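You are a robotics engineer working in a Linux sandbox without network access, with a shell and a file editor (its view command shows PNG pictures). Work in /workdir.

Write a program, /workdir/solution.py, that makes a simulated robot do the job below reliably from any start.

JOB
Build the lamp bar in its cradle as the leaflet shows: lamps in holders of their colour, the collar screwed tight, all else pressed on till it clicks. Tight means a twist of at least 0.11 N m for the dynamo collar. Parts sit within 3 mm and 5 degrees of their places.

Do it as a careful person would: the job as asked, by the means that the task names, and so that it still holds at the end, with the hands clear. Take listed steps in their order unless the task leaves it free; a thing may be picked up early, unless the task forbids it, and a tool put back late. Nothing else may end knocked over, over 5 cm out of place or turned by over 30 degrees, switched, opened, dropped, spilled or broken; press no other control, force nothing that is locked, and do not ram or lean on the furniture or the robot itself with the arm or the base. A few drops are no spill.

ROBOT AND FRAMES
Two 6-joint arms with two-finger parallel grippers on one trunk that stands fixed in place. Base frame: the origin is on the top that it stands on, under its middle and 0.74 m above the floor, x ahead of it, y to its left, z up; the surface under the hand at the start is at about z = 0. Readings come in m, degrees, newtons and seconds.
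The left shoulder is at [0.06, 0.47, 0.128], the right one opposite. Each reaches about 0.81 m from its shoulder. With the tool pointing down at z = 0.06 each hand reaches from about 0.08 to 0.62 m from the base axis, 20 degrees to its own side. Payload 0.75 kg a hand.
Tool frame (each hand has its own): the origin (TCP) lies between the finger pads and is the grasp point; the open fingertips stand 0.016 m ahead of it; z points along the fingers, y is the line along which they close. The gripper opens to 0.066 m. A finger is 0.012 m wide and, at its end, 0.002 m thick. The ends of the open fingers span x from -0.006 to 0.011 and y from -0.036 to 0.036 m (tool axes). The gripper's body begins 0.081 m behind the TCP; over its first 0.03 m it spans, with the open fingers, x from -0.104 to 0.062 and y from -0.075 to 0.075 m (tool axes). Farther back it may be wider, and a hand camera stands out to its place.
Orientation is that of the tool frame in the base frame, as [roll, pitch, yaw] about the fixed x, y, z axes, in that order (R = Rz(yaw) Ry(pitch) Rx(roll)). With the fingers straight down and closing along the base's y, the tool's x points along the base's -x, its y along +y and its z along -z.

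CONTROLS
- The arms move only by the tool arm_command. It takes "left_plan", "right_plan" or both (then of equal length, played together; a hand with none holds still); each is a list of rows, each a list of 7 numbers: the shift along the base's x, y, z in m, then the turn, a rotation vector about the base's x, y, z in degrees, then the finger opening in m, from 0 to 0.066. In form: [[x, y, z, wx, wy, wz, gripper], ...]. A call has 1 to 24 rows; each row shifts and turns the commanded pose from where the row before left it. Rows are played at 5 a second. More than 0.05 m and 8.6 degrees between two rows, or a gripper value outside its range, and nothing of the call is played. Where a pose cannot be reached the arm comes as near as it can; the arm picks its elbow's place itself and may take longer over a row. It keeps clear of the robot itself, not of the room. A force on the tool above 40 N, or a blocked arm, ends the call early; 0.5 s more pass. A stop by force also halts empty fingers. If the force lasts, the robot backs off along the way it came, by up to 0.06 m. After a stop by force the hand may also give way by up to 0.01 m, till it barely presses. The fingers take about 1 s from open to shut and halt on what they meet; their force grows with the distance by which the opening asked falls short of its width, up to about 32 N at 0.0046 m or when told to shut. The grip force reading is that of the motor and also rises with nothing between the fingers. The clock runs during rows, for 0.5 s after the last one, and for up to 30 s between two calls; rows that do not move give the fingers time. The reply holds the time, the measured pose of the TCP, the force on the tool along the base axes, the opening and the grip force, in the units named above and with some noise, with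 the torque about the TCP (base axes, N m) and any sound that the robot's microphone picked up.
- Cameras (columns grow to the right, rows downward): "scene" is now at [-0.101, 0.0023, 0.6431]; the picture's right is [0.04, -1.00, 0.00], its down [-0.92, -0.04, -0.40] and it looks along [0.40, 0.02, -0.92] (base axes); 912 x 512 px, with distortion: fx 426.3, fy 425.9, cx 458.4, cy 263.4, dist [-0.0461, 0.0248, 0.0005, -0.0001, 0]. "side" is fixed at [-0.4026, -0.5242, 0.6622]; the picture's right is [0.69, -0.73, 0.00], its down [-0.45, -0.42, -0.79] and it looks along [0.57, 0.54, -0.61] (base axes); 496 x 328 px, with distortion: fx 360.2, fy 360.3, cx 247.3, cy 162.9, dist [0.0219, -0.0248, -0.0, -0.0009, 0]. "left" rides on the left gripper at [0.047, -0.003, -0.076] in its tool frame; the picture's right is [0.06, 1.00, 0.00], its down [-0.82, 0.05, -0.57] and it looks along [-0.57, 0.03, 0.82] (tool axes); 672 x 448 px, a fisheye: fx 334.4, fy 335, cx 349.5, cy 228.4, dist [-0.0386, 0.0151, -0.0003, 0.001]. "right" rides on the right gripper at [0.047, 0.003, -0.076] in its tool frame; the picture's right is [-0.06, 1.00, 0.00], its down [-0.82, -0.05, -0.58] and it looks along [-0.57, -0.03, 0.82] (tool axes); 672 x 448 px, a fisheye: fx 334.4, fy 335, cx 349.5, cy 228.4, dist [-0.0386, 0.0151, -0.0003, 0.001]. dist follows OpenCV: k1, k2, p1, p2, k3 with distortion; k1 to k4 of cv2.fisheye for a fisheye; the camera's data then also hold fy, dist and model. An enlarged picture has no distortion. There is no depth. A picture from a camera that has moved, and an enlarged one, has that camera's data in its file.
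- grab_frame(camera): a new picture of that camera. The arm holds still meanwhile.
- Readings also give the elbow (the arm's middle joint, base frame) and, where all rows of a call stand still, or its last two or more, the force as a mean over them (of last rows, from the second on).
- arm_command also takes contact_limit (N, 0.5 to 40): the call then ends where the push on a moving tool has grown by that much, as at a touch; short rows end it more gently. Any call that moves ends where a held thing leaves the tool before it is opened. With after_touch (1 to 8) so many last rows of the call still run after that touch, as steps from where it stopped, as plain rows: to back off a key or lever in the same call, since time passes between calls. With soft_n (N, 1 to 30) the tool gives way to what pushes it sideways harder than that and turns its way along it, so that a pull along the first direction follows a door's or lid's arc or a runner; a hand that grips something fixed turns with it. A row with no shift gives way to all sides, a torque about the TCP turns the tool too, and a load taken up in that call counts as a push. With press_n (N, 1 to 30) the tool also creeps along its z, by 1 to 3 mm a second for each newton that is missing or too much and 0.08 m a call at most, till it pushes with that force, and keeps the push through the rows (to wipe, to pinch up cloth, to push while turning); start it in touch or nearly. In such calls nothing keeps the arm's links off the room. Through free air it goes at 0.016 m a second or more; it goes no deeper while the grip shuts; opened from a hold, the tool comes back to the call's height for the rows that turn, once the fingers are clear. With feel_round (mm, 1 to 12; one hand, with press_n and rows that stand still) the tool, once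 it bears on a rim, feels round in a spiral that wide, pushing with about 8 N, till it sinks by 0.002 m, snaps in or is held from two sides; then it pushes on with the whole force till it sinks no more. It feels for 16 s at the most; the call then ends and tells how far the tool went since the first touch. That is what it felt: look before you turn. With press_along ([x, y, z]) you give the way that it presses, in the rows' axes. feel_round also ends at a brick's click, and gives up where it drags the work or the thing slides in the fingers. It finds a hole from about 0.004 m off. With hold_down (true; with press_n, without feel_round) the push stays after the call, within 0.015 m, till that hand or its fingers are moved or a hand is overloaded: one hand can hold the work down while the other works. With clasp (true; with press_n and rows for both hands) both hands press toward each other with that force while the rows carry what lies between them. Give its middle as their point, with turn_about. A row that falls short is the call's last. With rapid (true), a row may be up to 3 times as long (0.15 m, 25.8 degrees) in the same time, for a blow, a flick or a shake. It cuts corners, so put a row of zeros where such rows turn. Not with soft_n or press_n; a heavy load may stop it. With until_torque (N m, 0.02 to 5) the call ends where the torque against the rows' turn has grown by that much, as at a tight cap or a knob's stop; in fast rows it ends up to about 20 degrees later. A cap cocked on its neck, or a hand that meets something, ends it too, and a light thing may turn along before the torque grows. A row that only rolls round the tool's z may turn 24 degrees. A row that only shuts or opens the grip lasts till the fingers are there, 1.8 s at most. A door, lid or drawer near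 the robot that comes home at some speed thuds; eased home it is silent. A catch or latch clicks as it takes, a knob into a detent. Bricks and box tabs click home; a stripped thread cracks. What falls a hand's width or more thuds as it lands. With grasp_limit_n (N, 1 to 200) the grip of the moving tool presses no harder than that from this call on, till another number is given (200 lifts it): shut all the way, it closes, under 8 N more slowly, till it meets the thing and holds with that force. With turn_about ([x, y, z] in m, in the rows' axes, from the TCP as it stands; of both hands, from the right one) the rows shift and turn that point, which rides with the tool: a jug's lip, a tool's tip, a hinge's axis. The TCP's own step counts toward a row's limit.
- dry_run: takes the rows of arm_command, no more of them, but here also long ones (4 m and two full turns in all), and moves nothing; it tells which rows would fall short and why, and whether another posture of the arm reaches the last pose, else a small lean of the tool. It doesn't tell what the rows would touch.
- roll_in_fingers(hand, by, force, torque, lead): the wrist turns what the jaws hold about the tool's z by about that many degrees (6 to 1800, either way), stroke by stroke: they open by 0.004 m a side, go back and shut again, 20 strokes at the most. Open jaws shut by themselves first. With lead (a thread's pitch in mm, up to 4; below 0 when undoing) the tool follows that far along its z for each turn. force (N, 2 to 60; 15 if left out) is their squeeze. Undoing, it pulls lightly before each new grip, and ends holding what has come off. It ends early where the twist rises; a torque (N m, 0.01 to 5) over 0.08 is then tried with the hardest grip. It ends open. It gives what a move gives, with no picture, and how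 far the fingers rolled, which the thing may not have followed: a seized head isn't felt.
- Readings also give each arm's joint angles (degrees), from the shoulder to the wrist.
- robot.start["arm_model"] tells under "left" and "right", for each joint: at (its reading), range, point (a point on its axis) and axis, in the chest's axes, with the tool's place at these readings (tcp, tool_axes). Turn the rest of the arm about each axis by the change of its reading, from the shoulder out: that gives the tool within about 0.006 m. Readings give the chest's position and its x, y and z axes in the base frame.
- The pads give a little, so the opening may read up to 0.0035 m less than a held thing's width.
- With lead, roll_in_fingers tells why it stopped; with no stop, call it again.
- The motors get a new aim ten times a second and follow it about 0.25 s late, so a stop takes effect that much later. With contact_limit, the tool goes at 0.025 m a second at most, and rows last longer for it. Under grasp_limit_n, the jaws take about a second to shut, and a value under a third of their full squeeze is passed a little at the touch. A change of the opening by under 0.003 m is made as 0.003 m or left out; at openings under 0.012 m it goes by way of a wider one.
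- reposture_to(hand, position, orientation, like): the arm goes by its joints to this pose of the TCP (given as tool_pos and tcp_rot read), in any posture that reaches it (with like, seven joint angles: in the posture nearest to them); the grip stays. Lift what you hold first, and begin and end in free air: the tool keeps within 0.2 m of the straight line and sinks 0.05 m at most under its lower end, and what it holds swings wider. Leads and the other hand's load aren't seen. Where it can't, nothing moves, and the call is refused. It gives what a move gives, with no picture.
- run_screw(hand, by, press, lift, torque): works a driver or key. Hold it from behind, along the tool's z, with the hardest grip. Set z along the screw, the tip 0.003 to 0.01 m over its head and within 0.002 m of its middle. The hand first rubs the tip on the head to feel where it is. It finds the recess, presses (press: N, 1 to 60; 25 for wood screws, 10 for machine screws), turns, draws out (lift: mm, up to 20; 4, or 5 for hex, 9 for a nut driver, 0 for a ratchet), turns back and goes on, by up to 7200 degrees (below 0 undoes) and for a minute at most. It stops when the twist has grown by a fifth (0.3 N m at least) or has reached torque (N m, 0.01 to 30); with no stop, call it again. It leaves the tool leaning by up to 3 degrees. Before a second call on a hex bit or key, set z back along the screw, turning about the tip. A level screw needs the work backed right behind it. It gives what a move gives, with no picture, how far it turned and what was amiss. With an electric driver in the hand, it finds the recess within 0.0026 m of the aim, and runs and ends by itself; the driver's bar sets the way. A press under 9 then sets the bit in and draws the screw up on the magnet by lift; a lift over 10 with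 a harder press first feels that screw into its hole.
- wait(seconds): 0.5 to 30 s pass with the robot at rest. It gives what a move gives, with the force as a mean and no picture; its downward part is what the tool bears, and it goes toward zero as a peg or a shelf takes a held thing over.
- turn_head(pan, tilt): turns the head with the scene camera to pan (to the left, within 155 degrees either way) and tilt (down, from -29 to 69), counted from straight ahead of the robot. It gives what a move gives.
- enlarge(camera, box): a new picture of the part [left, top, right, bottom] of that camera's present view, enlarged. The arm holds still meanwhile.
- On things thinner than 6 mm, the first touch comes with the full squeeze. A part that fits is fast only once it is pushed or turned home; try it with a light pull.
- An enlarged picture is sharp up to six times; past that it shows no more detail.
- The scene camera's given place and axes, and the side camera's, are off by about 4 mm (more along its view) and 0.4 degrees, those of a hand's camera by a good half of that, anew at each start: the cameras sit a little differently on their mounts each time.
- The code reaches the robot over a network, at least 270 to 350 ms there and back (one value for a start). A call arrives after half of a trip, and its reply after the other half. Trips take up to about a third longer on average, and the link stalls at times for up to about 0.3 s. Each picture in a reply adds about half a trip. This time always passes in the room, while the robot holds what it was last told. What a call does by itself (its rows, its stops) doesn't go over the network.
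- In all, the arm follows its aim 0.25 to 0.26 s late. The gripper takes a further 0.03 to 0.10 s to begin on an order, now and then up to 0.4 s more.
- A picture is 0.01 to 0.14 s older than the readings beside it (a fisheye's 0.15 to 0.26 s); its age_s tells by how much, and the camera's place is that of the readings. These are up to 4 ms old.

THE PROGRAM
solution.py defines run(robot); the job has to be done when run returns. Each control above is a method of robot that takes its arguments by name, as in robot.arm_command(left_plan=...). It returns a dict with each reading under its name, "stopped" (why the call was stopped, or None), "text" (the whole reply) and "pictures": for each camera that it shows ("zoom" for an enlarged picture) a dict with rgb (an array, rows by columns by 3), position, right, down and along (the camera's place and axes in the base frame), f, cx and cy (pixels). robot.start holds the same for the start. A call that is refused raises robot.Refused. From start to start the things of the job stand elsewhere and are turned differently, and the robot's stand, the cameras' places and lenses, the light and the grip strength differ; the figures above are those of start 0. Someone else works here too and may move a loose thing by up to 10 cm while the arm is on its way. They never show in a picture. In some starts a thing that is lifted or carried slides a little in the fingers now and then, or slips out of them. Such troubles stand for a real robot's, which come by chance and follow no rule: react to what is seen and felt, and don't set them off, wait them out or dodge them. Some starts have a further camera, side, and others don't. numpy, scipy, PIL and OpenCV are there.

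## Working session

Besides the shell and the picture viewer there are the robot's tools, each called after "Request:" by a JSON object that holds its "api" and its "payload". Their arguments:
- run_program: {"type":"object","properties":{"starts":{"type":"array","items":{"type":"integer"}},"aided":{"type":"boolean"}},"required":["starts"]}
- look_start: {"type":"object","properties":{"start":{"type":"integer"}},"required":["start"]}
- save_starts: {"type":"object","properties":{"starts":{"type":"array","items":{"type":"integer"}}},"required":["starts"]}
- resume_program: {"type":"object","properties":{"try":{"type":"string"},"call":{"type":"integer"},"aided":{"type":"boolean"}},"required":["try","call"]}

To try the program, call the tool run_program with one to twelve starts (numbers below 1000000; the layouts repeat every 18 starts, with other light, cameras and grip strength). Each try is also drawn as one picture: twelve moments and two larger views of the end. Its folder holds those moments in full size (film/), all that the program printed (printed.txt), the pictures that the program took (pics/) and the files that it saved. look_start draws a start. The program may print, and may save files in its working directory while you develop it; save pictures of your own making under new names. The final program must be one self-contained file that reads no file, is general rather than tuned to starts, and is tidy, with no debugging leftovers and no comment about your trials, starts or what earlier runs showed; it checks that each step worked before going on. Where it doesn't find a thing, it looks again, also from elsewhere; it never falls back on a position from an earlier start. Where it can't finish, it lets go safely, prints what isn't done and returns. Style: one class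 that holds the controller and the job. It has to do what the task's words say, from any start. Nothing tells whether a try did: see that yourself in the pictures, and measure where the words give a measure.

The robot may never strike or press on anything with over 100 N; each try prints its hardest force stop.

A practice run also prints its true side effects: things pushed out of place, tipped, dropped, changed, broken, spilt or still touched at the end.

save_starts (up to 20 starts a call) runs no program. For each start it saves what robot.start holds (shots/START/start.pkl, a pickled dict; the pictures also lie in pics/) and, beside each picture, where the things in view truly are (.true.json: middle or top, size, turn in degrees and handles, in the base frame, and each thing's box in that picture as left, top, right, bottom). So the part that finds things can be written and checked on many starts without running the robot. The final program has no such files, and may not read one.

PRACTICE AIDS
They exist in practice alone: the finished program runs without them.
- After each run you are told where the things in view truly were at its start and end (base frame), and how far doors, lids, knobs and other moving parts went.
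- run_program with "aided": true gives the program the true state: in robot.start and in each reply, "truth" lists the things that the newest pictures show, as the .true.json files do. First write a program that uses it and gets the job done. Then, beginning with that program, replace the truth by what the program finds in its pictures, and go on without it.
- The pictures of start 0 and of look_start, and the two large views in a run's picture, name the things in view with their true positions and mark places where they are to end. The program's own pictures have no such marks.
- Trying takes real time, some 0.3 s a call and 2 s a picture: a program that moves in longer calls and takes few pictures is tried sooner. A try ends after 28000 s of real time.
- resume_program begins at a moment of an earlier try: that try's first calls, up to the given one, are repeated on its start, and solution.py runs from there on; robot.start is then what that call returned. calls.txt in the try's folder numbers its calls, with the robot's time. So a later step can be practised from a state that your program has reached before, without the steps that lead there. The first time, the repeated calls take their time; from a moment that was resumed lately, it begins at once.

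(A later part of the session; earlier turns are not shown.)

```bash
cd /workdir/dev; cat p1_geo.py p2_shapes.py
```

```text
"""Builds the lamp bar in its cradle, step by step as the leaflet shows.

The cameras and both arms are first calibrated on the cradle and the racks. Parts are found by
colour and located by fitting their outlines. A lying part is picked with the hand leaning one
way and set upright by leaning the other way; where that cannot be done from where it lies, it
is first laid down somewhere better. Lengths are in metres and angles in radians, except in the
tables of shapes, which are in millimetres.
"""
from contextlib import suppress
from dataclasses import dataclass
from functools import lru_cache
from itertools import product
from types import SimpleNamespace

import cv2
import numpy as np
from scipy.optimize import least_squares
from scipy.spatial import ConvexHull
from scipy.spatial.transform import Rotation

MM, DEG = 1e-3, np.pi / 180
EX, EY, EZ = np.eye(3)

# ---------------------------------------------------------------- geometry


def frame(position=(0, 0, 0), turn=(0, 0, 0)):
    """Poses (4 x 4) from positions and rotation vectors; both may be arrays of them."""
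    position, turn = np.broadcast_arrays(np.asarray(position, float), np.asarray(turn, float))
    pose = np.zeros(position.shape[:-1] + (4, 4))
    pose[..., :3, :3] = Rotation.from_rotvec(np.array(turn.reshape(-1, 3))).as_matrix().reshape(turn.shape + (3,))
    pose[..., :3, 3] = position
    pose[..., 3, 3] = 1
    return pose


def turned(axis, angle):
    return frame(turn=np.multiply.outer(angle, axis))


def nudge(steps):
    """Poses from six numbers each: a shift and a rotation vector."""
    return frame(steps[..., :3], steps[..., 3:6])


def shifted(pose, shift):
    return frame(shift) @ pose


def inverse(pose):
    return np.linalg.inv(pose)


def carry(pose, points):
    """Points (n x 3) moved by one pose or by each of an array of poses."""
    return points @ np.swapaxes(pose[..., :3, :3], -1, -2) + pose[..., None, :3, 3]


def difference(start, end):
    """The shift and the rotation vector, in base axes, that lead from one pose to another."""
    turn = Rotation.from_matrix(end[..., :3, :3] @ np.swapaxes(start[..., :3, :3], -1, -2))
    return np.concatenate([end[..., :3, 3] - start[..., :3, 3], turn.as_rotvec()], -1)


def moved(pose, steps):
    """The pose shifted and turned about its own origin, in base axes."""
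    return frame(pose[:3, 3] + steps[..., :3], steps[..., 3:6]) @ frame(-pose[:3, 3]) @ pose


def aligned(pose, other):
    """The pose brought to the other's origin and axis with no turn about that axis."""
    return moved(pose, np.append(other[:3, 3] - pose[:3, 3], np.cross(pose[:3, 2], other[:3, 2])))


def norm(vectors):
    return np.linalg.norm(vectors, axis=-1)


def unit(vectors):
    return vectors / (norm(vectors)[..., None] + 1e-12)


def dot(a, b):
    return (a * b).sum(-1)


def circle(count):
    angles = np.arange(count) * 2 * np.pi / count
    return np.stack([np.cos(angles), np.sin(angles), 0 * angles], -1)


def ramp(value, low, high):
    return np.clip((value - low) / (high - low), 0, 1)


def leaning(position, heading, lean, roll):
    """A tool pose with the hand leaning toward a heading; at no roll its camera is on that side."""
    return frame(position) @ turned(EZ, heading) @ turned(EY, lean) @ turned(EX, np.pi) @ turned(EZ, roll)


def above(tool, height):
    """Tool poses raised as steeply as can be with neither finger moving toward what lies between them."""
    closing = tool[..., :3, 1]
    return shifted(tool, height * unit(EZ - closing * closing[..., 2:]))


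def bearing(vector):
    return np.arctan2(vector[..., 1], vector[..., 0])


def tilt_of(pose):
    return np.arctan2(norm(pose[:2, 2]), pose[2, 2])


def middle_of(thing, pose):
    return carry(pose, thing.middle[None])[..., 0, :]


# ---------------------------------------------------------------- the arms

SIDE = {"left": -1, "right": 1}
SHOULDER = {"left": np.array([0.06, 0.47, 0.128]), "right": np.array([0.06, -0.47, 0.128])}
UPPER_ARM, UPPER_BEND, FOREARM, HAND_LENGTH = 0.3059, np.arctan(0.2), 0.3, 0.2
JOINT_RANGE = np.array([[-175, 175], [-104, 70], [2, 178], [-175, 175], [-105, 126], [-175, 175]]) * DEG
FLANGE = turned(EY, 90 * DEG)
STIFFNESS = np.array([80, 265, 227, 52, 87, 30.0])
FULLY_OPEN, FINGERTIP, PAD_MIDDLE = 0.066, 0.016, 0.0025


def arm_links(hand, joints):
    """Elbow, wrist and tool pose for joint angles (... x 6)."""
    side, q = SIDE[hand], np.moveaxis(joints, -1, 0)
    waist = shifted(turned(EZ, side * q[0]), SHOULDER[hand])
    elbow = waist @ turned(EY, q[1] + UPPER_BEND) @ frame(UPPER_ARM * EZ)
    wrist = elbow @ turned(EY, q[2] - UPPER_BEND - np.pi / 2) @ frame(FOREARM * EX)
    tool = wrist @ turned(EX, side * q[3]) @ turned(EY, q[4]) @ turned(EX, side * q[5])
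    return elbow[..., :3, 3], wrist[..., :3, 3], tool @ FLANGE @ frame(HAND_LENGTH * EZ)


def tool_pose(hand, joints):
    return arm_links(hand, joints)[2]


def solve_arm(hand, tool):
    """Both sets of joint angles (... x 2 x 6) for tool poses; nan where out of reach."""
    side = SIDE[hand]
    wrist = tool[..., :3, 3] - HAND_LENGTH * tool[..., :3, 2] - SHOULDER[hand]
    out, up, span = norm(wrist[..., :2]), wrist[..., 2], norm(wrist)
    cosine = (UPPER_ARM ** 2 + span ** 2 - FOREARM ** 2) / (2 * UPPER_ARM * span)
    waist = np.arctan2(wrist[..., 1], wrist[..., 0])
    upper = np.arctan2(out, up) - np.arccos(np.clip(cosine, -1, 1))
    lower = np.arctan2(out - UPPER_ARM * np.sin(upper), up - UPPER_ARM * np.cos(upper))
    rest = np.swapaxes(turned(EZ, waist) @ turned(EY, lower - np.pi / 2), -1, -2)[..., :3, :3]
    rest = rest @ tool[..., :3, :3] @ FLANGE[:3, :3].T
    joints = np.stack([np.stack([
        side * waist, upper - UPPER_BEND, lower - upper + UPPER_BEND,
        side * np.arctan2(flip * rest[..., 1, 0], -flip * rest[..., 2, 0]),
        flip * np.arccos(np.clip(rest[..., 0, 0], -1, 1)),
        side * np.arctan2(flip * rest[..., 0, 1], flip * rest[..., 0, 2])], -1) for flip in (1, -1)], -2)
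    joints[cosine >= 1] = np.nan
    return joints


def joint_room(joints):
    """How far the nearest joint is from the end of its range (negative: beyond it or out of reach)."""
    room = np.minimum(joints - JOINT_RANGE[:, 0], JOINT_RANGE[:, 1] - joints).min(-1)
    return np.nan_to_num(room, nan=-1.0)


def joint_give(joints):
    """How far each joint sags under the arm's weight, and how far it sticks behind its aim."""
    upper = joints[1] + UPPER_BEND
    out = UPPER_ARM * np.sin(upper) + FOREARM * np.sin(joints[1] + joints[2])
    sag = np.array([0, 0.1 + 2.3 * out, 0.5, 0, 0, 0])
    stick = np.array([0.26, 0.15 + 1.2 * out, 0.52, 0.2, 0.15, 0.25])
    return sag * DEG, stick * DEG


def joint_loads(hand, joints, point, force):
    """The torques with which the joints (... x 6) push a point of the tool with a force."""
    spots = carry(tool_pose(hand, joints[..., None, :] + 1e-4 * np.vstack([np.zeros(6), np.eye(6)])), point[None])
    return (spots[..., 1:, 0, :] - spots[..., :1, 0, :]) @ force / 1e-4


def hand_pieces(opening):
    """The gripper as convex pieces, each given by two cross sections (z, x from, x to, y from, y to)."""
    gap = opening / MM / 2
    pieces = [[(-81, -23, 23, -75, 75), (-112, -23, 23, -75, 75)],
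              [(-112, -30, 30, -30, 30), (-215, -30, 30, -30, 30)],
              [(-68, 42, 56, -9, 9), (-88, 20, 63, -9, 9)],
              [(-95, -95, -50, -27, 27), (-128, -108, -25, -27, 27)],
              [(-128, -108, -25, -27, 27), (-148, -70, -25, -27, 27)]]
    finger = [(16, -4, 9, 0, 2), (-32, -21, 23, 5, 26), (-50, -27, 29, 7, 30), (-81, -23, 23, 9, 30)]
    for side in (1, -1):
        cuts = [(z, x0, x1, side * (gap + y0), side * (gap + y1)) for z, x0, x1, y0, y1 in finger]
        pieces += [list(pair) for pair in zip(cuts, cuts[1:])]
    return np.array(pieces) * MM


def inside_hand(points, opening):
    """Which points, given in the tool's frame, lie within the gripper."""
    first, second = np.swapaxes(hand_pieces(opening), 0, 1)
    x, y, z = np.moveaxis(points[..., None, :], -1, 0)
    share = (z - first[:, 0]) / (second[:, 0] - first[:, 0])
    _, x0, x1, y0, y1 = np.moveaxis(first + share[..., None] * (second - first), -1, 0)
    return ((share > 0) & (share < 1) & (x > x0) & (x < x1) & ((y - y0) * (y - y1) < 0)).any(-1)


def piece_points(piece, spacing):
    """Points on the skin of one piece of the gripper."""
    points = []
    for share in np.linspace(0, 1, int(abs(piece[1, 0] - piece[0, 0]) / spacing) + 2):
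        z, x0, x1, y0, y1 = piece[0] + share * (piece[1] - piece[0])
        x, y = np.meshgrid(*[np.linspace(a, b, int(abs(b - a) / spacing) + 2) for a, b in ((x0, x1), (y0, y1))])
        skin = np.ones(x.shape, bool)
        skin[1:-1, 1:-1] = share in (0, 1)
        points.append(np.stack([x[skin], y[skin], np.full(skin.sum(), z)], -1))
    return np.vstack(points)


@lru_cache
def hand_points(opening):
    """Points all over the gripper, closer together at the fingertips."""
    return np.vstack([piece_points(piece, 4 * MM if piece[0, 0] > 0 else 12 * MM) for piece in hand_pieces(opening)])


# ---------------------------------------------------------------- shapes


def signed_gap(*beyond):
    """The distance to a solid (negative inside) from how far points lie beyond each pair of its faces."""
    return np.sqrt(sum(np.maximum(b, 0) ** 2 for b in beyond)) + np.minimum(np.max(beyond, 0), 0)


def lathe(colour, profile, x=0, y=0, weight=1.0):
    """A solid of revolution about z; the profile runs as (radius, z) from its bottom to its top."""
    profile, centre = np.array(profile, float) * MM, np.array([x, y, 0]) * MM
    steps = np.diff(profile, axis=0)
    normals = unit(np.stack([steps[:, 1], -steps[:, 0]], -1))
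    ring = circle(int(np.clip(profile[:, 0].max() / (0.35 * MM), 8, 32)))
    skin, sides, rims = [], [], []
    for start, step, normal in zip(profile, steps, normals):
        count = int(norm(step) / (1.5 * MM)) + 1
        for radius, z in start + np.outer((np.arange(count) + 0.5) / count, step):
            sides.append((radius, z, *normal))
            area = np.full((len(ring), 1), radius * norm(step) / count)
            skin.append(np.hstack([centre + radius * ring + z * EZ, normal[0] * ring + normal[1] * EZ, area]))
    for (radius, z), lower, upper in zip(profile[1:], normals, normals[1:]):
        rims.append(np.hstack([centre + radius * ring + z * EZ, np.cross(EZ, ring),
                               lower[0] * ring + lower[1] * EZ, upper[0] * ring + upper[1] * EZ]))
    heights = profile[1:-1, 1] + np.arange(len(profile) - 2) * 1e-9

    def gap(points):
        z = points[..., 2]
        out = np.hypot(points[..., 0] - centre[0], points[..., 1] - centre[1]) - np.interp(z, heights, profile[1:-1, 0])
        return signed_gap(out, np.maximum(profile[0, 1] - z, z - profile[-1, 1]))

    return SimpleNamespace(colour=colour, weight=weight, centre=centre, skin=np.vstack(skin), gap=gap,
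                           sides=np.array(sides), rims=np.vstack(rims))


def rod(colour, radius, bottom, top, **more):
    return lathe(colour, [(0, bottom), (radius, bottom), (radius, top), (0, top)], **more)


def block(colour, half_x, half_y, bottom, top, x=0, y=0, spacing=1.5, weight=1.0):
    half = np.array([half_x, half_y, (top - bottom) / 2]) * MM
    centre = np.array([x, y, (top + bottom) / 2]) * MM
    counts = (2 * half / (spacing * MM)).astype(int) + 1
    ticks = [np.outer((np.arange(n) + 0.5) / n * 2 - 1, axis) * half for n, axis in zip(counts, np.eye(3))]
    skin, rims = [], []
    for k in range(3):
        first, second = np.eye(3)[k - 1], np.eye(3)[k - 2]
        face = (ticks[k - 1][:, None] + ticks[k - 2]).reshape(-1, 3)
        for a in (1, -1):
            normal = a * np.eye(3)[k]
            skin.append(np.hstack([centre + face + normal * half, np.tile([*normal, MM ** 2], (len(face), 1))]))
            for b in (1, -1):
                faces = np.tile(np.concatenate([np.eye(3)[k], a * first, b * second]), (counts[k], 1))
                rims.append(np.hstack([centre + ticks[k] + (a * first + b * second) * half, faces]))
    return SimpleNamespace(colour=colour, weight=weight, centre=centre, skin=np.vstack(skin), sides=np.zeros((0, 4)),
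                           gap=lambda points: signed_gap(*np.moveaxis(abs(points - centre) - half, -1, 0)),
                           rims=np.vstack(rims))


def blade(heading):
    """One flat blade of the propeller."""
    along = np.linspace(12, 73, 24)
    half = np.interp(along, [8, 22, 42, 68, 75], [2, 7.5, 9, 6.5, 2])
    skin = [(r, s * w, 8, 0, 0, up, w * MM) for r, w in zip(along, half) for s in (-0.6, 0, 0.6) for up in (1, -1)]
    skin += [(r, s * w, 8, 0, s, 0, w * MM / 3) for r, w in zip(along, half + 1) for s in (-1, 1)]
    skin, pose, bounds = np.array(skin), turned(EZ, heading), block("pale", 33, 8, 5, 11, x=42, spacing=99)
    skin = np.hstack([carry(pose, skin[:, :3] * MM), carry(pose, skin[:, 3:6]), skin[:, 6:] * MM])
    return SimpleNamespace(colour="pale", weight=0.5, centre=np.zeros(3), skin=skin, sides=np.zeros((0, 4)),
                           gap=lambda points: bounds.gap(points @ pose[:3, :3]), rims=np.zeros((0, 12)))


def placed(solid, shift):
    """A copy of a solid, shifted."""
    copy = SimpleNamespace(**vars(solid))
    copy.centre, copy.gap = solid.centre + shift, lambda points: solid.gap(points - shift)
    copy.skin, copy.rims = solid.skin + np.pad(shift, (0, 4)), solid.rims + np.pad(shift, (0, 9))
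    return copy


def shrunk(thing, by):
    return SimpleNamespace(hull=thing.hull, gap=lambda points: thing.gap(points) + by)


def shape(*solids, creases=True):
    """Solids joined into one thing, with a sample of its skin to compare with the colours in a picture."""
    chance, spots = np.random.default_rng(0), []
    for solid in solids:
        covered = np.any([other.gap(solid.skin[:, :3] + 0.5 * MM * solid.skin[:, 3:6]) < 0
                          for other in solids if other is not solid], 0)
        share = solid.skin[:, 6] * np.where(covered, 1e-6, 1)
        count = int(30 + 130 * min(solid.weight, 1))
        picks = np.searchsorted(np.cumsum(share) / share.sum(), (np.arange(count) + chance.random(count)) / count)
        spots.append(solid.skin[picks, :6])
    skin = np.vstack([np.vstack([solid.skin[:, :3], solid.rims[:, :3]]) for solid in solids])
    hull, middle = skin[ConvexHull(skin).vertices], np.average(solids[0].skin[:, :3], 0, solids[0].skin[:, 6])
    return SimpleNamespace(solids=solids, spots=spots, creases=creases, hull=hull, middle=middle,
                           radius=norm(hull - middle).max(), cloud=np.vstack([hull, np.vstack(spots)[:, :3]]),
                           gap=lambda points: np.min([solid.gap(points) for solid in solids], 0))


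def outline(thing, eye):
    """Points and directions of the edges that show from an eye, all in the thing's own frame."""
    points, tangents, trust = [], [], []
    for solid in thing.solids:
        spot, along, first, second = np.split(solid.rims, 4, axis=1)
        sharp = thing.creases & (dot(first, second) < 0.3)
        first, second = dot(first, eye - spot) > 0, dot(second, eye - spot) > 0
        shows = (first != second) | (first & second & sharp)
        points.append(spot[shows])
        tangents.append(along[shows])
        trust.append(np.where(first != second, 1, 0.5)[shows])
        radius, z, outward, upward = solid.sides[solid.sides[:, 2] > 0.05].T
        sight = eye - solid.centre
        cosine = (radius - upward * (sight[2] - z) / outward) / norm(sight[:2])
        shows = abs(cosine) < 1
        for side in (1, -1):
            angle = np.arctan2(sight[1], sight[0]) + side * np.arccos(cosine[shows])
            ray = np.stack([np.cos(angle), np.sin(angle), 0 * angle], -1)
            spot = solid.centre + radius[shows, None] * ray + z[shows, None] * EZ
            points.append(spot)
            tangents.append(unit(np.cross(outward[shows, None] * ray + upward[shows, None] * EZ, eye - spot)))
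            trust.append(np.ones(len(spot)))
    points, tangents, trust = np.vstack(points), np.vstack(tangents), np.concatenate(trust)
    way = points[:, None] + unit(eye - points)[:, None] * (np.geomspace(0.6, 60, 20) * MM)[:, None]
    shows = np.min([solid.gap(way).min(1) for solid in thing.solids if solid.colour != "glass"], 0) > -0.2 * MM
    return points[shows], tangents[shows], trust[shows]


BOARD_Z, HOLDER_Z, BOSS_Z = 22, 29.8, 32
HOLDERS = [(85, "yellow"), (125, "green"), (165, "red"), (-85, "yellow"), (-125, "green"), (-165, "red")]
FITTINGS = [rod(colour, 8.85, BOARD_Z, HOLDER_Z, y=y, weight=0.15) for y, colour in HOLDERS]
FITTINGS.append(rod("pale", 14.7, BOARD_Z, BOSS_Z, weight=0.15))
BOARD = block("board", 20.8, 185, 12, BOARD_Z, spacing=8)
FURNITURE = {
    "bar": shape(block("wood", 36.8, 199, 0, 7.8, spacing=14), BOARD, *FITTINGS,
                 *[block("wood", 5.5, 69.6, 7.8, 18.6, x=x, spacing=12) for x in (27.2, -27.2)],
                 *[block("wood", 15.2, 5.7, 7.8, 18.3, y=y, spacing=12) for y in (191.3, -191.3)], creases=False),
    "lamp rack": shape(block("wood", 50, 130, 0, 6, spacing=12), block("wood", 14, 126, 6, 18, x=-28, spacing=12),
                       *[rod("dark", 4.05, 17.9, 18, x=-28, y=42 * k - 105) for k in range(6)], creases=False),
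    "plug rack": shape(block("wood", 35, 110, 0, 6, spacing=12), block("wood", 18, 45, 6, 16, y=60, spacing=12),
                       creases=False)}
SOCKETS = shape(*FITTINGS)
LEAFLET, LEAFLET_LEAN = shape(block("pale", 1, 210, 0, 300, spacing=12), creases=False), turned(EY, 30 * DEG)
TABLE = np.array([(0.45, 0.6, 0), (0.45, -0.6, 0), (-0.31, -0.6, 0), (-0.31, 0.6, 0)])
TRUNK = shape(rod("dark", 54, 0, 45), block("dark", 33, 30, 45, 105, spacing=20),
              *[rod("dark", 28, z, z + 50, x=25 - 0.3 * z) for z in range(105, 500, 50)])
ARM_FOOT = shape(rod("dark", 113, 0, 22), rod("dark", 62, 22, 150), block("dark", 60, 55, 0, 80, x=-140, spacing=20))

PARTS = {
    "dynamo": shape(rod("metal", 12, 5, 30), rod("dark", 12, 0, 5, weight=0.25),
                    rod("brass", 4.5, 30, 34, weight=0.1), rod("metal", 2, 34, 62, weight=0.35),
                    *[rod("brass", 1.6, -8.5, 0, y=y, weight=0.1) for y in (6, -6)]),
    "collar": shape(lathe("orange", [(0, 0), (19.3, 0), (19.3, 41), (19, 43), (0, 43)]),
                    rod("dark", 6.2, 43, 43.05, weight=0.2), rod("dark", 14, -0.05, 0, weight=0.2)),
    "blinker": shape(block("blue", 6.65, 8.9, 0.1, 21.9),
                     *[rod("brass", 1.4, -4.7, 0, y=y, weight=0.15) for y in (4.5, -4.5)]),
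    "lens": shape(lathe("glass", [(0, 8), (11.9, 8), (11.9, 26), (10, 30.5), (5.5, 33.5), (0, 34)]),
                  rod("white", 12.3, 0, 8, weight=0.6), rod("glass", 9.5, -0.05, 8.05, weight=0)),
    "propeller": shape(rod("pale", 9, 0, 16), rod("dark", 2.6, 16, 16.05, weight=0.02),
                       *[blade(heading * DEG) for heading in (60, 180, 300)]),
    "cap": shape(lathe("red", [(0, 0), (9, 0), (9, 9), (7.95, 14.3), (6.3, 18), (3.5, 21.6), (0, 23.6)])),
    **{colour + " lamp": shape(lathe(colour, [(0, 0), (7.03, 0), (7.03, 13), (5.9, 16.55), (3, 18.7), (0, 18.9)]),
                               lathe("metal", [(0, -11), (2.4, -11), (3.25, -10), (3.25, 0), (0, 0)], weight=0.3))
       for colour in ("red", "green", "yellow")}}
KIT = {kind: 6 if kind == "lens" else 2 if "lamp" in kind else 1 for kind in PARTS}
# How each part may come to rest: its axis' angle from upright and its roll about that axis, in degrees,
# and what is taken off the merit of such a pose for being unlikely.
RESTS = {**dict.fromkeys(PARTS, [(90, 0, 0), (0, 0, -0.12)]), "dynamo": [(90, 0, 0)], "propeller": [(0, 0, 0)],
         "blinker": [(90, 0, 0), (90, 90, 0), (180, 0, -0.1)], "collar": [(0, 0, 0), (90, 0, -0.1), (180, 0, -0.1)]}
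STANDING = ("collar", "propeller")
# Where along its axis each part may be pinched, and how wide it is there.
PINCH = {**dict.fromkeys(PARTS, (0, 13, 14)), "dynamo": (0, 30, 24), "collar": (20, 43, 38), "blinker": (0, 21, 18),
         "lens": (6, 25, 24), "propeller": (9, 16, 18), "cap": (0, 11, 18)}
# The turns about its axis in which a part fits its place, where not every one does.
FITTING_TURNS = {"dynamo": (0, 180), "blinker": (0, 180), "propeller": (0, 120, 240)}
# The leaflet's steps: each part's place along the bar and the height at which it seats.
STEPS = [[("dynamo", 0, 32.5)], [("collar", 0, 23.5)], [("blinker", -50, BOARD_Z)],
         [(colour + " lamp", y, HOLDER_Z) for y, colour in HOLDERS], [("lens", y, BOARD_Z) for y, _ in HOLDERS],
         [("propeller", 0, 68.5)], [("cap", 0, 85)]]
# The heights above its seat at which a part is lined up, each a little short of something it has to get past.
STAGES = {**dict.fromkeys(PARTS, [14]), "dynamo": [11.5], "collar": [74, 55, 44, 30, 16], "blinker": [8],
          "lens": [30, 11], "propeller": [29], "cap": [13]}
# How far above its seat a part that has found its way in may still resist.
CATCH = {**dict.fromkeys(PARTS, 7), "dynamo": 6, "collar": 10, "blinker": 2.7, "lens": 5, "propeller": 21, "cap": 5}
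# Offsets at which a seat is tried, along the hand camera's line of sight and across it.
SEARCH = [(0, 0), (0, 0), (1.8, 0), (-1.8, 0), (0, 1.4), (0, -1.4)]
```

```bash
cd /workdir/dev; cat p3_vision.py
```

```text
# ---------------------------------------------------------------- pictures

# Hues as (log red/green, log blue/green), counted from the hue of the table top.
HUES = {"table": [(0, 0), (0.02, -0.15)], "wood": [(0.12, 0.07), (0.25, 0.03)], "grey": [(-0.14, 0.24)],
        "red": [(0.35, 0.24), (0.6, 0.15), (0.95, 0.1)], "green": [(-0.43, -0.03), (-0.8, -0.3)],
        "yellow": [(-0.1, -0.35), (0.03, -0.5), (0.06, -0.95)], "blue": [(-0.4, 0.66)],
        "orange": [(0.22, -0.2), (0.42, -0.35), (0.52, -0.7)]}
KINDS_BY_COLOUR = {"red": ["red lamp", "cap"], "green": ["green lamp"], "yellow": ["yellow lamp"],
                   "orange": ["collar"], "blue": ["blinker"], "grey": ["lens", "dynamo", "propeller"]}


def project(view, local):
    """Pixels of points that are given in the camera's own frame."""
    flat = local[..., :2] / np.maximum(local[..., 2:], 1e-3)
    if view.model == "fisheye":
        off = norm(local[..., :2])[..., None] + 1e-12
        angle = np.arctan2(off, local[..., 2:])
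        flat = local[..., :2] / off * angle * np.polyval([*view.dist[::-1], 1], angle ** 2)
    elif view.model == "radial":
        k1, k2, p1, p2, k3 = view.dist
        square, x, y = np.minimum(dot(flat, flat), 4)[..., None], flat[..., :1], flat[..., 1:]
        skew = np.concatenate([2 * p1 * x * y + p2 * (square + 2 * x * x),
                               2 * p2 * x * y + p1 * (square + 2 * y * y)], -1)
        flat = flat * np.polyval([k3, k2, k1, 1], square) + skew
    return flat * view.focal + view.centre


def pixels(view, points):
    return project(view, (points - view.pose[:3, 3]) @ view.pose[:3, :3])


def lookup(image, spots):
    """The image's values at pixels (... x 2), zero outside of it."""
    flat = np.asarray(spots, np.float32).reshape(-1, 2)
    rows = np.resize(flat, (len(flat) // 1000 + 1, 1000, 2))
    values = cv2.remap(image, rows, None, cv2.INTER_LINEAR)
    return values.reshape(-1, *image.shape[2:])[:len(flat)].reshape(spots.shape[:-1] + image.shape[2:])


def log_colours(rgb):
    """Hue (two numbers) and brightness of each pixel."""
    red, green, blue = np.moveaxis(np.log(rgb + np.float32(10)), -1, 0)
    return np.stack([red - green, blue - green, (red + green + blue) / 3], -1)


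def colour_maps(view, table_hue, grain):
    """For each colour of the shapes, how well each pixel matches it; grain is the pixels to a millimetre."""
    tone = log_colours(cv2.GaussianBlur(view.rgb.astype(np.float32), (0, 0), max(0.5, 0.15 * grain)))
    first, second = tone[..., 0] - np.float32(table_hue[0]), tone[..., 1] - np.float32(table_hue[1])
    gaps = {name: np.min([np.hypot(first - a, second - b) for a, b in hues], 0) for name, hues in HUES.items()}
    nearest = np.min(list(gaps.values()), 0)
    maps = {name: np.exp((nearest - gap) * 25) for name, gap in gaps.items()}
    total = sum(maps.values())
    maps = {name: share / total for name, share in maps.items()}
    table = (maps["table"] > 0.7) & (view.free > 0)
    light = tone[..., 2] - (np.median(tone[..., 2][table]) if table.mean() > 0.05 else 4.75)
    maps["dark"] = (1 - ramp(light, -0.7, -0.4)) * (1 - maps["wood"])
    maps["brass"] = maps["yellow"] + maps["orange"]
    maps["board"] = maps["grey"] * (1 - ramp(light, 0, 0.2))
    maps["metal"] = maps["grey"] * ramp(light, -0.75, -0.5)
    maps["pale"] = maps["grey"] * ramp(light, -0.3, -0.1)
    window = (2 * int(14 * grain) + 1,) * 2
    around = cv2.blur(maps["pale"] * light, window) / (cv2.blur(maps["pale"], window) + 1e-4)
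    brighter = ramp(light - around, -0.02, 0.12)
    maps["white"] = maps["pale"] * (0.4 + 0.6 * brighter)
    maps["glass"] = maps["grey"] * ramp(light, -0.55, -0.35) * (1 - 0.5 * brighter)
    return {name: share.astype(np.float32) for name, share in maps.items()}


def cover(mask, view, points, margin=0, value=0):
    """Paints over the convex outline of points."""
    local = (points - view.pose[:3, 3]) @ view.pose[:3, :3]
    local = local[local[:, 2] > 0.02]
    if len(local) > 2:
        hull = cv2.convexHull(np.int32(np.clip(project(view, local), -9999, 9999).round()))
        cv2.fillConvexPoly(mask, hull, value)
        if margin >= 1:
            cv2.polylines(mask, [hull], True, value, 2 * int(margin))


def hide(mask, view, thing, pose, margin=0):
    for solid in thing.solids:
        cover(mask, view, carry(pose, np.vstack([solid.skin[::3, :3], solid.rims[:, :3]])), margin)


def likeness(view, thing, poses, halo=1.5 * MM):
    """For each pose, how well the thing's colours show inside its outline and not around it (up to 1)."""
    local = inverse(view.pose) @ poses
    total = weights = 0
    for solid, spots in zip(thing.solids, thing.spots):
        points = carry(local, spots[:, :3])
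        normals = spots[:, 3:] @ np.swapaxes(local[..., :3, :3], -1, -2)
        facing = -dot(normals, unit(points))
        inner, outer = project(view, points), project(view, points + halo * normals)
        front = np.maximum(facing, 0)
        inside = front * lookup(view.free, inner)
        beside = (abs(facing) < 0.3) * lookup(view.free, outer)
        colour = view.maps[solid.colour]
        match = dot(inside, lookup(colour, inner)) / (inside.sum(-1) + 0.1 * front.sum(-1) + 1e-6) * 1.1
        spill = dot(beside, lookup(colour, outer)) / (beside.sum(-1) + 1)
        total, weights = total + solid.weight * (match - 0.6 * spill), weights + solid.weight
    return total / weights


def best_guess(merit, spread, first=600, rounds=5):
    """The steps, drawn within about the spread of zero, for which the merit is highest."""
    chance, spread = np.random.default_rng(1), np.asarray(spread, float)
    steps = chance.normal(size=(first, len(spread))) * spread
    steps[0] = 0
    for round_ in range(rounds + 1):
        merits = merit(steps) - 0.004 * dot(steps / (spread + 1e-9), steps / (spread + 1e-9))
        order = np.argsort(-merits)[:8]
        if round_ == rounds:
            return steps[order[0]], merits[order[0]]
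        jitter = chance.normal(size=(112, len(spread))) * spread * 0.4 * 0.65 ** round_
        steps = np.vstack([steps[order], np.repeat(steps[order], 14, 0) + jitter])


def drawn_outline(view, local, thing):
    """The outline's points, their pixels, the directions across it there and how sure each is to show."""
    points, tangents, trust = outline(thing, inverse(local)[:3, 3])
    spots = project(view, carry(local, points))
    along = project(view, carry(local, points + 0.1 * MM * tangents)) - spots
    return points, spots, unit(along[:, ::-1] * [1, -1]), trust * (carry(local, points)[:, 2] > 0.02)


def edge_merit(view, thing, pose):
    """A function that tells, for poses near the given one, how much of the outline lies on edges (up to 1)."""
    points, _, across, trust = drawn_outline(view, inverse(view.pose) @ pose, thing)
    points, across, trust = (values[::len(points) // 150 + 1] for values in (points, across, trust))
    step = across * max(0.45 * view.grain, 1)

    def merit(poses):
        spots = pixels(view, carry(poses, points))
        ahead, behind = lookup(view.soft, spots + step), lookup(view.soft, spots - step)
        edge, seen = norm(ahead - behind) / (norm(ahead + behind) / 2 + 60), lookup(view.free, spots) * trust
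        return dot(seen, 1 - np.exp(-edge / 0.09)) / (seen.sum(-1) + 0.1 * trust.sum() + 1e-6) * 1.1

    return merit


def find_edges(view, local, thing, reach):
    """Pairs the thing's outline with the strongest edges within reach (pixels) across it."""
    points, spots, across, trust = drawn_outline(view, local, thing)
    offsets = np.linspace(-reach, reach, int(4 * reach) + 5)
    line = spots[:, None] + across[:, None] * offsets[:, None]
    seen = lookup(view.free, line).min(1) > 0.99
    gap = across[:, None] * view.blur
    edge = norm(lookup(view.smooth, line + gap) - lookup(view.smooth, line - gap))
    peak = np.argmax((edge * np.exp(-0.5 * (offsets / reach) ** 2))[:, 1:-1], 1) + 1
    before, top, after = (edge[np.arange(len(peak)), peak + k] for k in (-1, 0, 1))
    found = seen & (top >= before) & (top >= after) & (top > 6)
    offset = offsets[peak] + (offsets[1] - offsets[0]) * (before - after) / np.minimum(
        2 * (before - 2 * top + after), -1e-6)
    weight = trust * np.minimum(top / 25, 1)
    return SimpleNamespace(points=points[found], spots=(spots + across * offset[:, None])[found],
                           across=across[found], weight=weight[found], seen=trust[seen].sum())


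def fit_edges(sightings, spread, reaches, start=None):
    """Adjusts numbers, each expected within its spread of zero, till outlines lie on the pictures' edges.

    sightings(numbers) lists (view, the thing's pose in the camera's frame, thing); reaches are in
    units of each view's blur. Gives the numbers, their information matrix and the share of the
    outlines that found an edge.
    """
    spread = np.asarray(spread, float)
    numbers = np.zeros(len(spread)) if start is None else start
    for reach in reaches:
        pairs = [find_edges(view, local, thing, reach * view.blur) for view, local, thing in sightings(numbers)]

        def misses(values):
            return np.concatenate([dot(project(view, carry(local, pair.points)) - pair.spots, pair.across) / view.blur
                                   for (view, local, _), pair in zip(sightings(values), pairs)])

        miss, trust = misses(numbers), np.concatenate([pair.weight for pair in pairs])
        slopes = np.stack([(misses(numbers + step) - miss) / 0.01 for step in np.diag(spread) * 0.01], -1)
        for scale in (0.5, 0.3, 0.2):
            weight = trust / (1 + (miss / (scale * reach)) ** 2) / max(0.6, 0.25 * reach) ** 2
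            information = slopes.T @ (slopes * weight[:, None]) + np.eye(len(spread))
            step = -np.linalg.solve(information, slopes.T @ (miss * weight) + numbers / spread)
            numbers, miss = numbers + step * spread, miss + slopes @ step
    share = trust[abs(miss) < 0.8].sum() / (sum(pair.seen for pair in pairs) + 5)
    return numbers, information / np.outer(spread, spread), share


def make_view(picture):
    """A picture with its camera, as read; free marks the pixels that nothing known hides."""
    axes = Rotation.from_matrix(np.column_stack([picture["right"], picture["down"], picture["along"]]))
    view = SimpleNamespace(
        rgb=picture["rgb"], model=picture.get("model"), dist=picture.get("dist"),
        focal=np.array([picture["f"], picture.get("fy", picture["f"])]),
        centre=np.array([picture["cx"], picture["cy"]]), read=frame(picture["position"], axes.as_rotvec()),
        free=np.ones(picture["rgb"].shape[:2], np.float32), blur=1.0)
    view.pose = view.read
    view.smooth = cv2.GaussianBlur(view.rgb.astype(np.float32), (0, 0), 0.8)
    return view


def floor_grid(spacing):
    """Points (rows x columns x 3) on the table's plane, all over the robot's surroundings."""
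    x, y = np.meshgrid(np.arange(-0.12, 0.72, spacing), np.arange(-0.6, 0.6, spacing), indexing="ij")
    return np.stack([x, y, 0 * x], -1)


def flat_steps(steps):
    """Poses from three numbers each: a shift along x and y and a turn about z."""
    return frame(steps * [1, 1, 0], steps * [0, 0, 1])


def on_level(view, pixel, height):
    """The point at a height that shows at a pixel."""
    def point(place):
        return np.append(place, height)

    ahead = view.pose[:3, 3] + view.pose[:3, 2] * (height - view.pose[2, 3]) / min(view.pose[2, 2], -0.3)
    return point(least_squares(lambda place: pixels(view, point(place)) - pixel, ahead[:2], x_scale=0.01).x)


def doubts(shifts=(), turns=()):
    return np.array([[*shift, 0, 0, 0] for shift in shifts] + [[0, 0, 0, *turn] for turn in turns])


def varied(thing, pose, ways):
    """A function that gives poses from multiples of doubts: shifts and turns about the thing's middle."""
    middle = pose @ frame(thing.middle)
    return lambda steps: moved(middle, steps @ ways) @ frame(-thing.middle)


def lay_on_edges(views, thing, pose, ways, reaches, start=None):
    """The pose, within the doubts, at which a thing's outline lies on edges; and the share of it that does.

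    Each view may show the thing displaced by about its slack.
    """
    def sightings(steps):
        return [(view, inverse(view.pose) @ shifted(posed(steps[:len(ways)]), step * view.slack), thing)
                for view, step in zip(views, steps[len(ways):])]

    posed = varied(thing, pose, ways)
    start = np.append(np.zeros(len(ways)) if start is None else start, np.zeros(len(views)))
    steps, _, share = fit_edges(sightings, np.ones(len(start)), reaches, start)
    return posed(steps[:len(ways)]), share - 0.004 * steps @ steps


def merit_in(views, thing, pose):
    """A function that tells, for poses near the given one, how well colours and edges fit (up to 2 a view)."""
    on_edges = [edge_merit(view, thing, pose) for view in views]
    return lambda poses: sum(likeness(view, thing, poses) + merit(poses) for view, merit in zip(views, on_edges))


def locate(views, thing, pose, ways, tries=600):
    """A thing's pose within the doubts, and its merit."""
    posed, merit = varied(thing, pose, ways), merit_in(views, thing, pose)
    steps = best_guess(lambda steps: merit(posed(steps)), np.ones(len(ways)), tries)[0]
    pose = lay_on_edges(views, thing, pose, ways, (4, 3, 2), steps)[0]
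    return pose, merit_in(views, thing, pose)(pose) - 0.004 * steps @ steps


def locate_held(views, kind, pose, tool):
    """The pose of a part that is pinched about where it was, or else has slid or swung between the fingers."""
    thing, (x, y, z) = PARTS[kind], tool[:3, :3].T
    spin = [3 * DEG * pose[:3, 2]] * (kind == "propeller")

    def play(slide, swing):
        return doubts([slide * x, 0.5 * MM * y, slide * z], [swing * y, 0.7 * DEG * x, 0.7 * DEG * z] + spin)

    options = []
    for slide, swing, spread in [(2, 0, 1.5)] + [(4, swing, 5) for swing in (0, -12, 12, -26, 26)]:
        found = varied(thing, pose, doubts(turns=[y]))(np.array([swing * DEG]))
        found = locate(views, thing, found, play(slide * MM, spread * DEG))[0]
        found, share = lay_on_edges(views, thing, found, play(1.5 * MM, spread * DEG), (5, 4, 3, 2, 2))
        change = difference(pose @ frame(thing.middle), found @ frame(thing.middle))
        unlikely = 0.008 * norm(change[:3]) / MM + 0.005 * norm(change[3:]) / DEG
        options.append((share + 0.3 * merit_in(views, thing, found)(found) - unlikely, found))
    return max(options, key=lambda option: option[0])[1]


def pin_roll(view, pose):
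    """The dynamo's turn about its axis, from the step between its two pins, and how well they repeat."""
    near = np.zeros_like(view.free)
    cover(near, view, carry(pose, np.vstack([0.012 * circle(12) + z * EZ for z in (0, -0.01)])), value=1)
    brass = cv2.GaussianBlur(view.maps["brass"] * near, (0, 0), 0.3 * view.grain)
    spots, rolls = np.argwhere(brass > 0.05)[:, ::-1], np.arange(-90, 90, 0.25) * DEG
    pins = pixels(view, carry(pose @ turned(EZ, rolls), np.array([[0, 6, -4], [0, -6, -4]]) * MM))
    shown = lookup(brass, spots)
    repeats = lookup(brass, spots + (pins[:, 0] - pins[:, 1])[:, None]) @ shown / (shown @ shown / 2 + 1)
    return rolls[repeats.argmax()], repeats.max()
```

```bash
cd /workdir/dev; cat p4_control.py
```

```text
# ---------------------------------------------------------------- the controller and the job

# Where a hand looks from to calibrate its arm: a place beside the bar (for the left hand), then in degrees
# the heading that it leans toward (counted from its shoulder's), how far it leans, and its roll.
CALIBRATION_POSES = [(0.0, 0.14, 0.15, 0, 10, 0), (0.0, -0.06, 0.11, 0, 40, 0), (0.02, 0.08, 0.11, 70, 40, 20),
                     (0.06, 0.04, 0.12, 30, 20, 150), (0.07, 0.14, 0.11, -70, 40, -10),
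                     (0.06, 0.18, 0.20, -20, 35, -150), (0.08, 0.15, 0.12, 140, 20, -70)]
HOVER = 0.035
COLLAR_TORQUE, COLLAR_PITCH = 0.19, 2


class Trouble(Exception):
    """A step did not work out."""


@dataclass(eq=False)
class Part:
    """A part as last seen: how well it was recognised, how well its colours show, and how often it gave trouble."""
    kind: str
    pose: np.ndarray
    merit: float = 1.5
    shows: float = 0.6
    failures: int = 0


class LampBarBuilder:
    PARKED = np.array([5, -15, 95, 0, 90, 0]) * DEG
    # Expected errors of an arm: its joints' zeros, its foot's pose and its camera's pose on the hand.
    ARM_SPREAD = np.array([2 * DEG] * 6 + [6 * MM, 6 * MM, 3 * MM] + [0.5 * DEG] * 3
                          + [2.2 * MM, 2.2 * MM, 3.5 * MM] + [0.25 * DEG] * 3)

    def __init__(self, robot):
        self.robot, self.reply = robot, robot.start
        self.wide = {name: make_view(robot.start["pictures"][name]) for name in ("scene", *SIDE)}
        self.mount = {hand: inverse(self.read_pose(hand)) @ self.wide[hand].read for hand in SIDE}
        self.aim = {hand: self.joints(hand) - joint_give(self.joints(hand))[0] for hand in SIDE}
        self.opening, self.strain = dict.fromkeys(SIDE, FULLY_OPEN), dict.fromkeys(SIDE, 0)
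        self.errors = {hand: np.zeros(18) for hand in SIDE}
        self.fixes = {hand: [] for hand in SIDE}
        self.scene_error, self.table_hue = np.eye(4), {}
        self.furniture, self.leaflet = {}, None
        self.loose, self.fitted, self.held, self.heard = [], [], None, ""
        self.chance, self.restlessness = np.random.default_rng(0), 0

    # ------------------------------------------------------------ moving

    def call(self, control, **arguments):
        try:
            reply = getattr(self.robot, control)(**arguments)
        except self.robot.Refused as refusal:
            raise Trouble(f"{control} was refused: {refusal}") from refusal
        self.heard += reply["text"].partition("heard:")[2].split("\n")[0]
        if "left_tool_pos" in reply:
            self.reply = reply
        return reply

    def joints(self, hand):
        return np.delete(self.reply[hand + "_joint angles"], 2) * DEG

    def read_pose(self, hand):
        turn = Rotation.from_euler("xyz", self.reply[hand + "_tcp_rot"], degrees=True)
        return frame(self.reply[hand + "_tool_pos"], turn.as_rotvec())

    @staticmethod
    def foot(hand, errors):
        return frame(SHOULDER[hand]) @ nudge(errors[6:12]) @ frame(-SHOULDER[hand])

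    def true_pose(self, hand, joints, errors=None):
        """Where the tool truly is at these joint readings."""
        errors = self.errors[hand] if errors is None else errors
        return self.foot(hand, errors) @ tool_pose(hand, joints + errors[:6])

    def postures(self, hand, tool):
        """The joint readings (... x 2 x 6) at which the tool truly has these poses."""
        return solve_arm(hand, inverse(self.foot(hand, self.errors[hand])) @ tool) - self.errors[hand][:6]

    def posture(self, hand, tool, like=None):
        """Of the postures for a tool pose, the one nearest to the given or the present one."""
        like = self.joints(hand) if like is None else like
        options = self.postures(hand, tool)
        if np.isnan(options).any():
            raise Trouble("a pose is out of reach")
        options = like + (options - like + np.pi) % (2 * np.pi) - np.pi
        return options[np.argmin(norm(options - like))]

    def tool(self, hand):
        """Where the tool truly is now."""
        joints = self.joints(hand)
        return self.true_pose(hand, joints) @ inverse(tool_pose(hand, joints)) @ self.read_pose(hand)

    def play(self, hand, rows):
        rows = np.reshape(rows, (-1, 6))
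        plan = np.column_stack([rows[:, :3], rows[:, 3:] / DEG, np.full(len(rows), self.opening[hand])]).tolist()
        for first in range(0, len(plan), 24):
            if self.call("arm_command", **{hand + "_plan": plan[first:first + 24]})["stopped"]:
                break
        return self.reply["stopped"]

    def drive(self, hand, aims, pace=1.0):
        """Takes the motors' aim through joint angles, in rows that use the given share of what a row may do."""
        aims = [self.aim[hand], *aims]
        fine = np.vstack([np.linspace(a, b, 40, endpoint=False) for a, b in zip(aims, aims[1:])] + aims[-1:])
        poses = tool_pose(hand, fine)
        steps = difference(poses[:-1], poses[1:])
        effort = np.max([norm(steps[:, :3]) / 0.042, norm(steps[:, 3:]) / (7.8 * DEG),
                         abs(np.diff(fine, axis=0)).max(1) / (10 * DEG)], 0) + 1e-9
        effort = np.append(0, np.cumsum(effort))
        marks = np.linspace(0, effort[-1], int(effort[-1] / pace) + 2)
        poses = tool_pose(hand, np.stack([np.interp(marks, effort, column) for column in fine.T], -1))
        self.aim[hand] = aims[-1]
        return self.play(hand, np.vstack([difference(poses[:-1], poses[1:]), np.zeros((int(2 * pace), 6))]))

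    def follow(self, hand, postures, pace=1.0, strain=0):
        """Moves through postures, leading each joint by its sag, its friction and at the end a strain.

        Without strain the arm is taken to be free, so its place at the end tells anew where the aim lies.
        """
        before = self.joints(hand)
        sag, stick = joint_give(before)
        lead, aims = np.clip(self.aim[hand] - self.strain[hand] - (before - sag), -stick, stick), []
        for joints, share in zip(postures, np.arange(1, len(postures) + 1) / len(postures)):
            sag, stick = joint_give(joints)
            lead = np.clip(lead + 6 * (joints - before), -stick, stick)
            aims.append(joints - sag + lead + share * strain + (1 - share) * self.strain[hand])
            before = joints
        stopped, self.strain[hand] = self.drive(hand, aims, pace), strain
        if stopped or not np.any(strain):
            off = self.joints(hand) - postures[-1]
            self.aim[hand] = self.aim[hand] - strain + off - 0.4 * np.clip(off, -0.25 * DEG, 0.25 * DEG)
            self.strain[hand] = 0
        return stopped

    def line(self, hand, goal, pace=0.6, strain=0):
        """Moves the tool straight to a pose."""
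        start, joints = self.tool(hand), self.joints(hand)
        step, postures = difference(start, goal), [self.posture(hand, start)]
        count = int(max(norm(step[:3]) / 0.015, norm(step[3:]) / (8 * DEG))) + 1
        for share in np.arange(1, count + 1) / count:
            postures.append(self.posture(hand, moved(start, share * step), postures[-1]))
        return self.follow(hand, np.array(postures[1:]) + joints - postures[0], pace, strain)

    def miss(self, hand, goal, point=np.zeros(3)):
        """From where a point of the tool is to where it should be."""
        return (carry(goal, point[None]) - carry(self.tool(hand), point[None]))[0]

    def grip(self, hand, opening):
        self.opening[hand] = float(np.clip(opening, 0, FULLY_OPEN))
        self.play(hand, np.zeros(6))
        return self.reply[hand + "_gripper_width"]

    # ------------------------------------------------------------ keeping clear

    def surroundings(self, without=None):
        """Everything that stands about, as (shape, pose)."""
        return (self.fixtures() + [(LEAFLET, self.leaflet)]
                + [(PARTS[part.kind], part.pose) for part in self.loose + self.fitted if part is not without]
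                + self.robot_body())

    def gaps(self, points, things):
        """How far points are from the table, its ends and the things, up to a few centimetres."""
        inside = carry(inverse(self.furniture["bar"]), points)
        gaps = np.min([points[..., 2], TABLE[0, 0] - inside[..., 0], TABLE[0, 1] + 0.01 - abs(inside[..., 1])], 0)
        for thing, pose in things:
            corners = carry(pose, thing.hull)
            low, high = corners.min(0) - 0.03, corners.max(0) + 0.03
            near = (points[..., 2] < high[2]) & (points[..., 0] > low[0]) & (points[..., 0] < high[0])
            near &= (points[..., 1] > low[1]) & (points[..., 1] < high[1])
            if near.any():
                gaps[near] = np.minimum(gaps[near], thing.gap((points[near] - pose[:3, 3]) @ pose[:3, :3]))
        return gaps

    def clearance(self, hand, postures, opening, things, load=None):
        """For each posture, the least room that the arm has to spare; its bulkier parts need more."""
        points = hand_points(round(opening, 3))
        needs = 9 * MM * ramp(-points[:, 2], 0, 0.08)
        if load is not None:
            points, needs = np.vstack([points, load]), np.append(needs, np.zeros(len(load)))
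        elbow, wrist, tool = arm_links(hand, postures + self.errors[hand][:6])
        forearm = elbow[:, None] + (wrist - elbow)[:, None] * np.linspace(0, 1, 8)[:, None]
        gaps = self.gaps(np.concatenate([carry(self.foot(hand, self.errors[hand]) @ tool, points), forearm], 1), things)
        return (gaps - np.append(needs, np.full(8, 0.028))).min(1)

    def route(self, hand, start, goal, opening, load=None):
        """Postures that lead from one to another with room to spare, or else barely clear; or None."""
        def raised(joints, rise):
            tool, postures = self.true_pose(hand, joints), [joints]
            for height in np.arange(0.02, rise + MM, 0.02):
                postures.append(self.posture(hand, shifted(tool, height * EZ), postures[-1]))
            return postures

        things, tightest, best = self.surroundings(), -3 * MM, None
        ends = self.clearance(hand, np.array([start, goal]), opening, things, load)
        for homeward, rise in product([[], [1, 2], range(6)], [0, 0.04, 0.08, 0.14, 0.2]):
            try:
                up, down = raised(start, rise), raised(goal, rise)[::-1]
            except Trouble:
                continue
            corners = up + [np.where(np.isin(range(6), homeward), self.PARKED, (up[-1] + down[0]) / 2)] + down
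            path = np.vstack([np.linspace(a, b, int(abs(b - a).max() / (3 * DEG)) + 1, endpoint=False)
                              for a, b in zip(corners, corners[1:])] + [goal])
            if joint_room(path).min() < min(0, joint_room(start)):
                continue
            away = norm(self.true_pose(hand, path)[:, None, :3, 3] - self.true_pose(hand, path[[0, -1]])[:, :3, 3])
            wanted = np.minimum(0.02, (ends - 2 * MM + 0.2 * away).min(1))
            room = self.clearance(hand, path, opening, things, load)
            if (room > wanted).all():
                return corners[1:]
            spare = (room - np.minimum(wanted, wanted / 4)).min()
            if spare > tightest:
                tightest, best = spare, corners[1:]
        return best

    def travel(self, hand, goal):
        """Takes an arm to a posture by a clear way."""
        held = self.held
        load = carry(held.in_hand, PARTS[held.kind].cloud) if held and held.hand == hand else None
        width = max(self.opening[hand], self.reply[hand + "_gripper_width"])
        for _ in range(3):
            path = self.route(hand, self.joints(hand), goal, width, load)
            if path is None:
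                raise Trouble("no clear way for the arm")
            if self.follow(hand, path):
                raise Trouble(self.reply["stopped"])
            if abs(self.joints(hand) - goal).max() < 4 * DEG:
                return
        raise Trouble("the arm does not get there")

    def park(self, hand):
        if abs(self.joints(hand) - self.PARKED).max() > 4 * DEG:
            self.travel(hand, self.PARKED)
```

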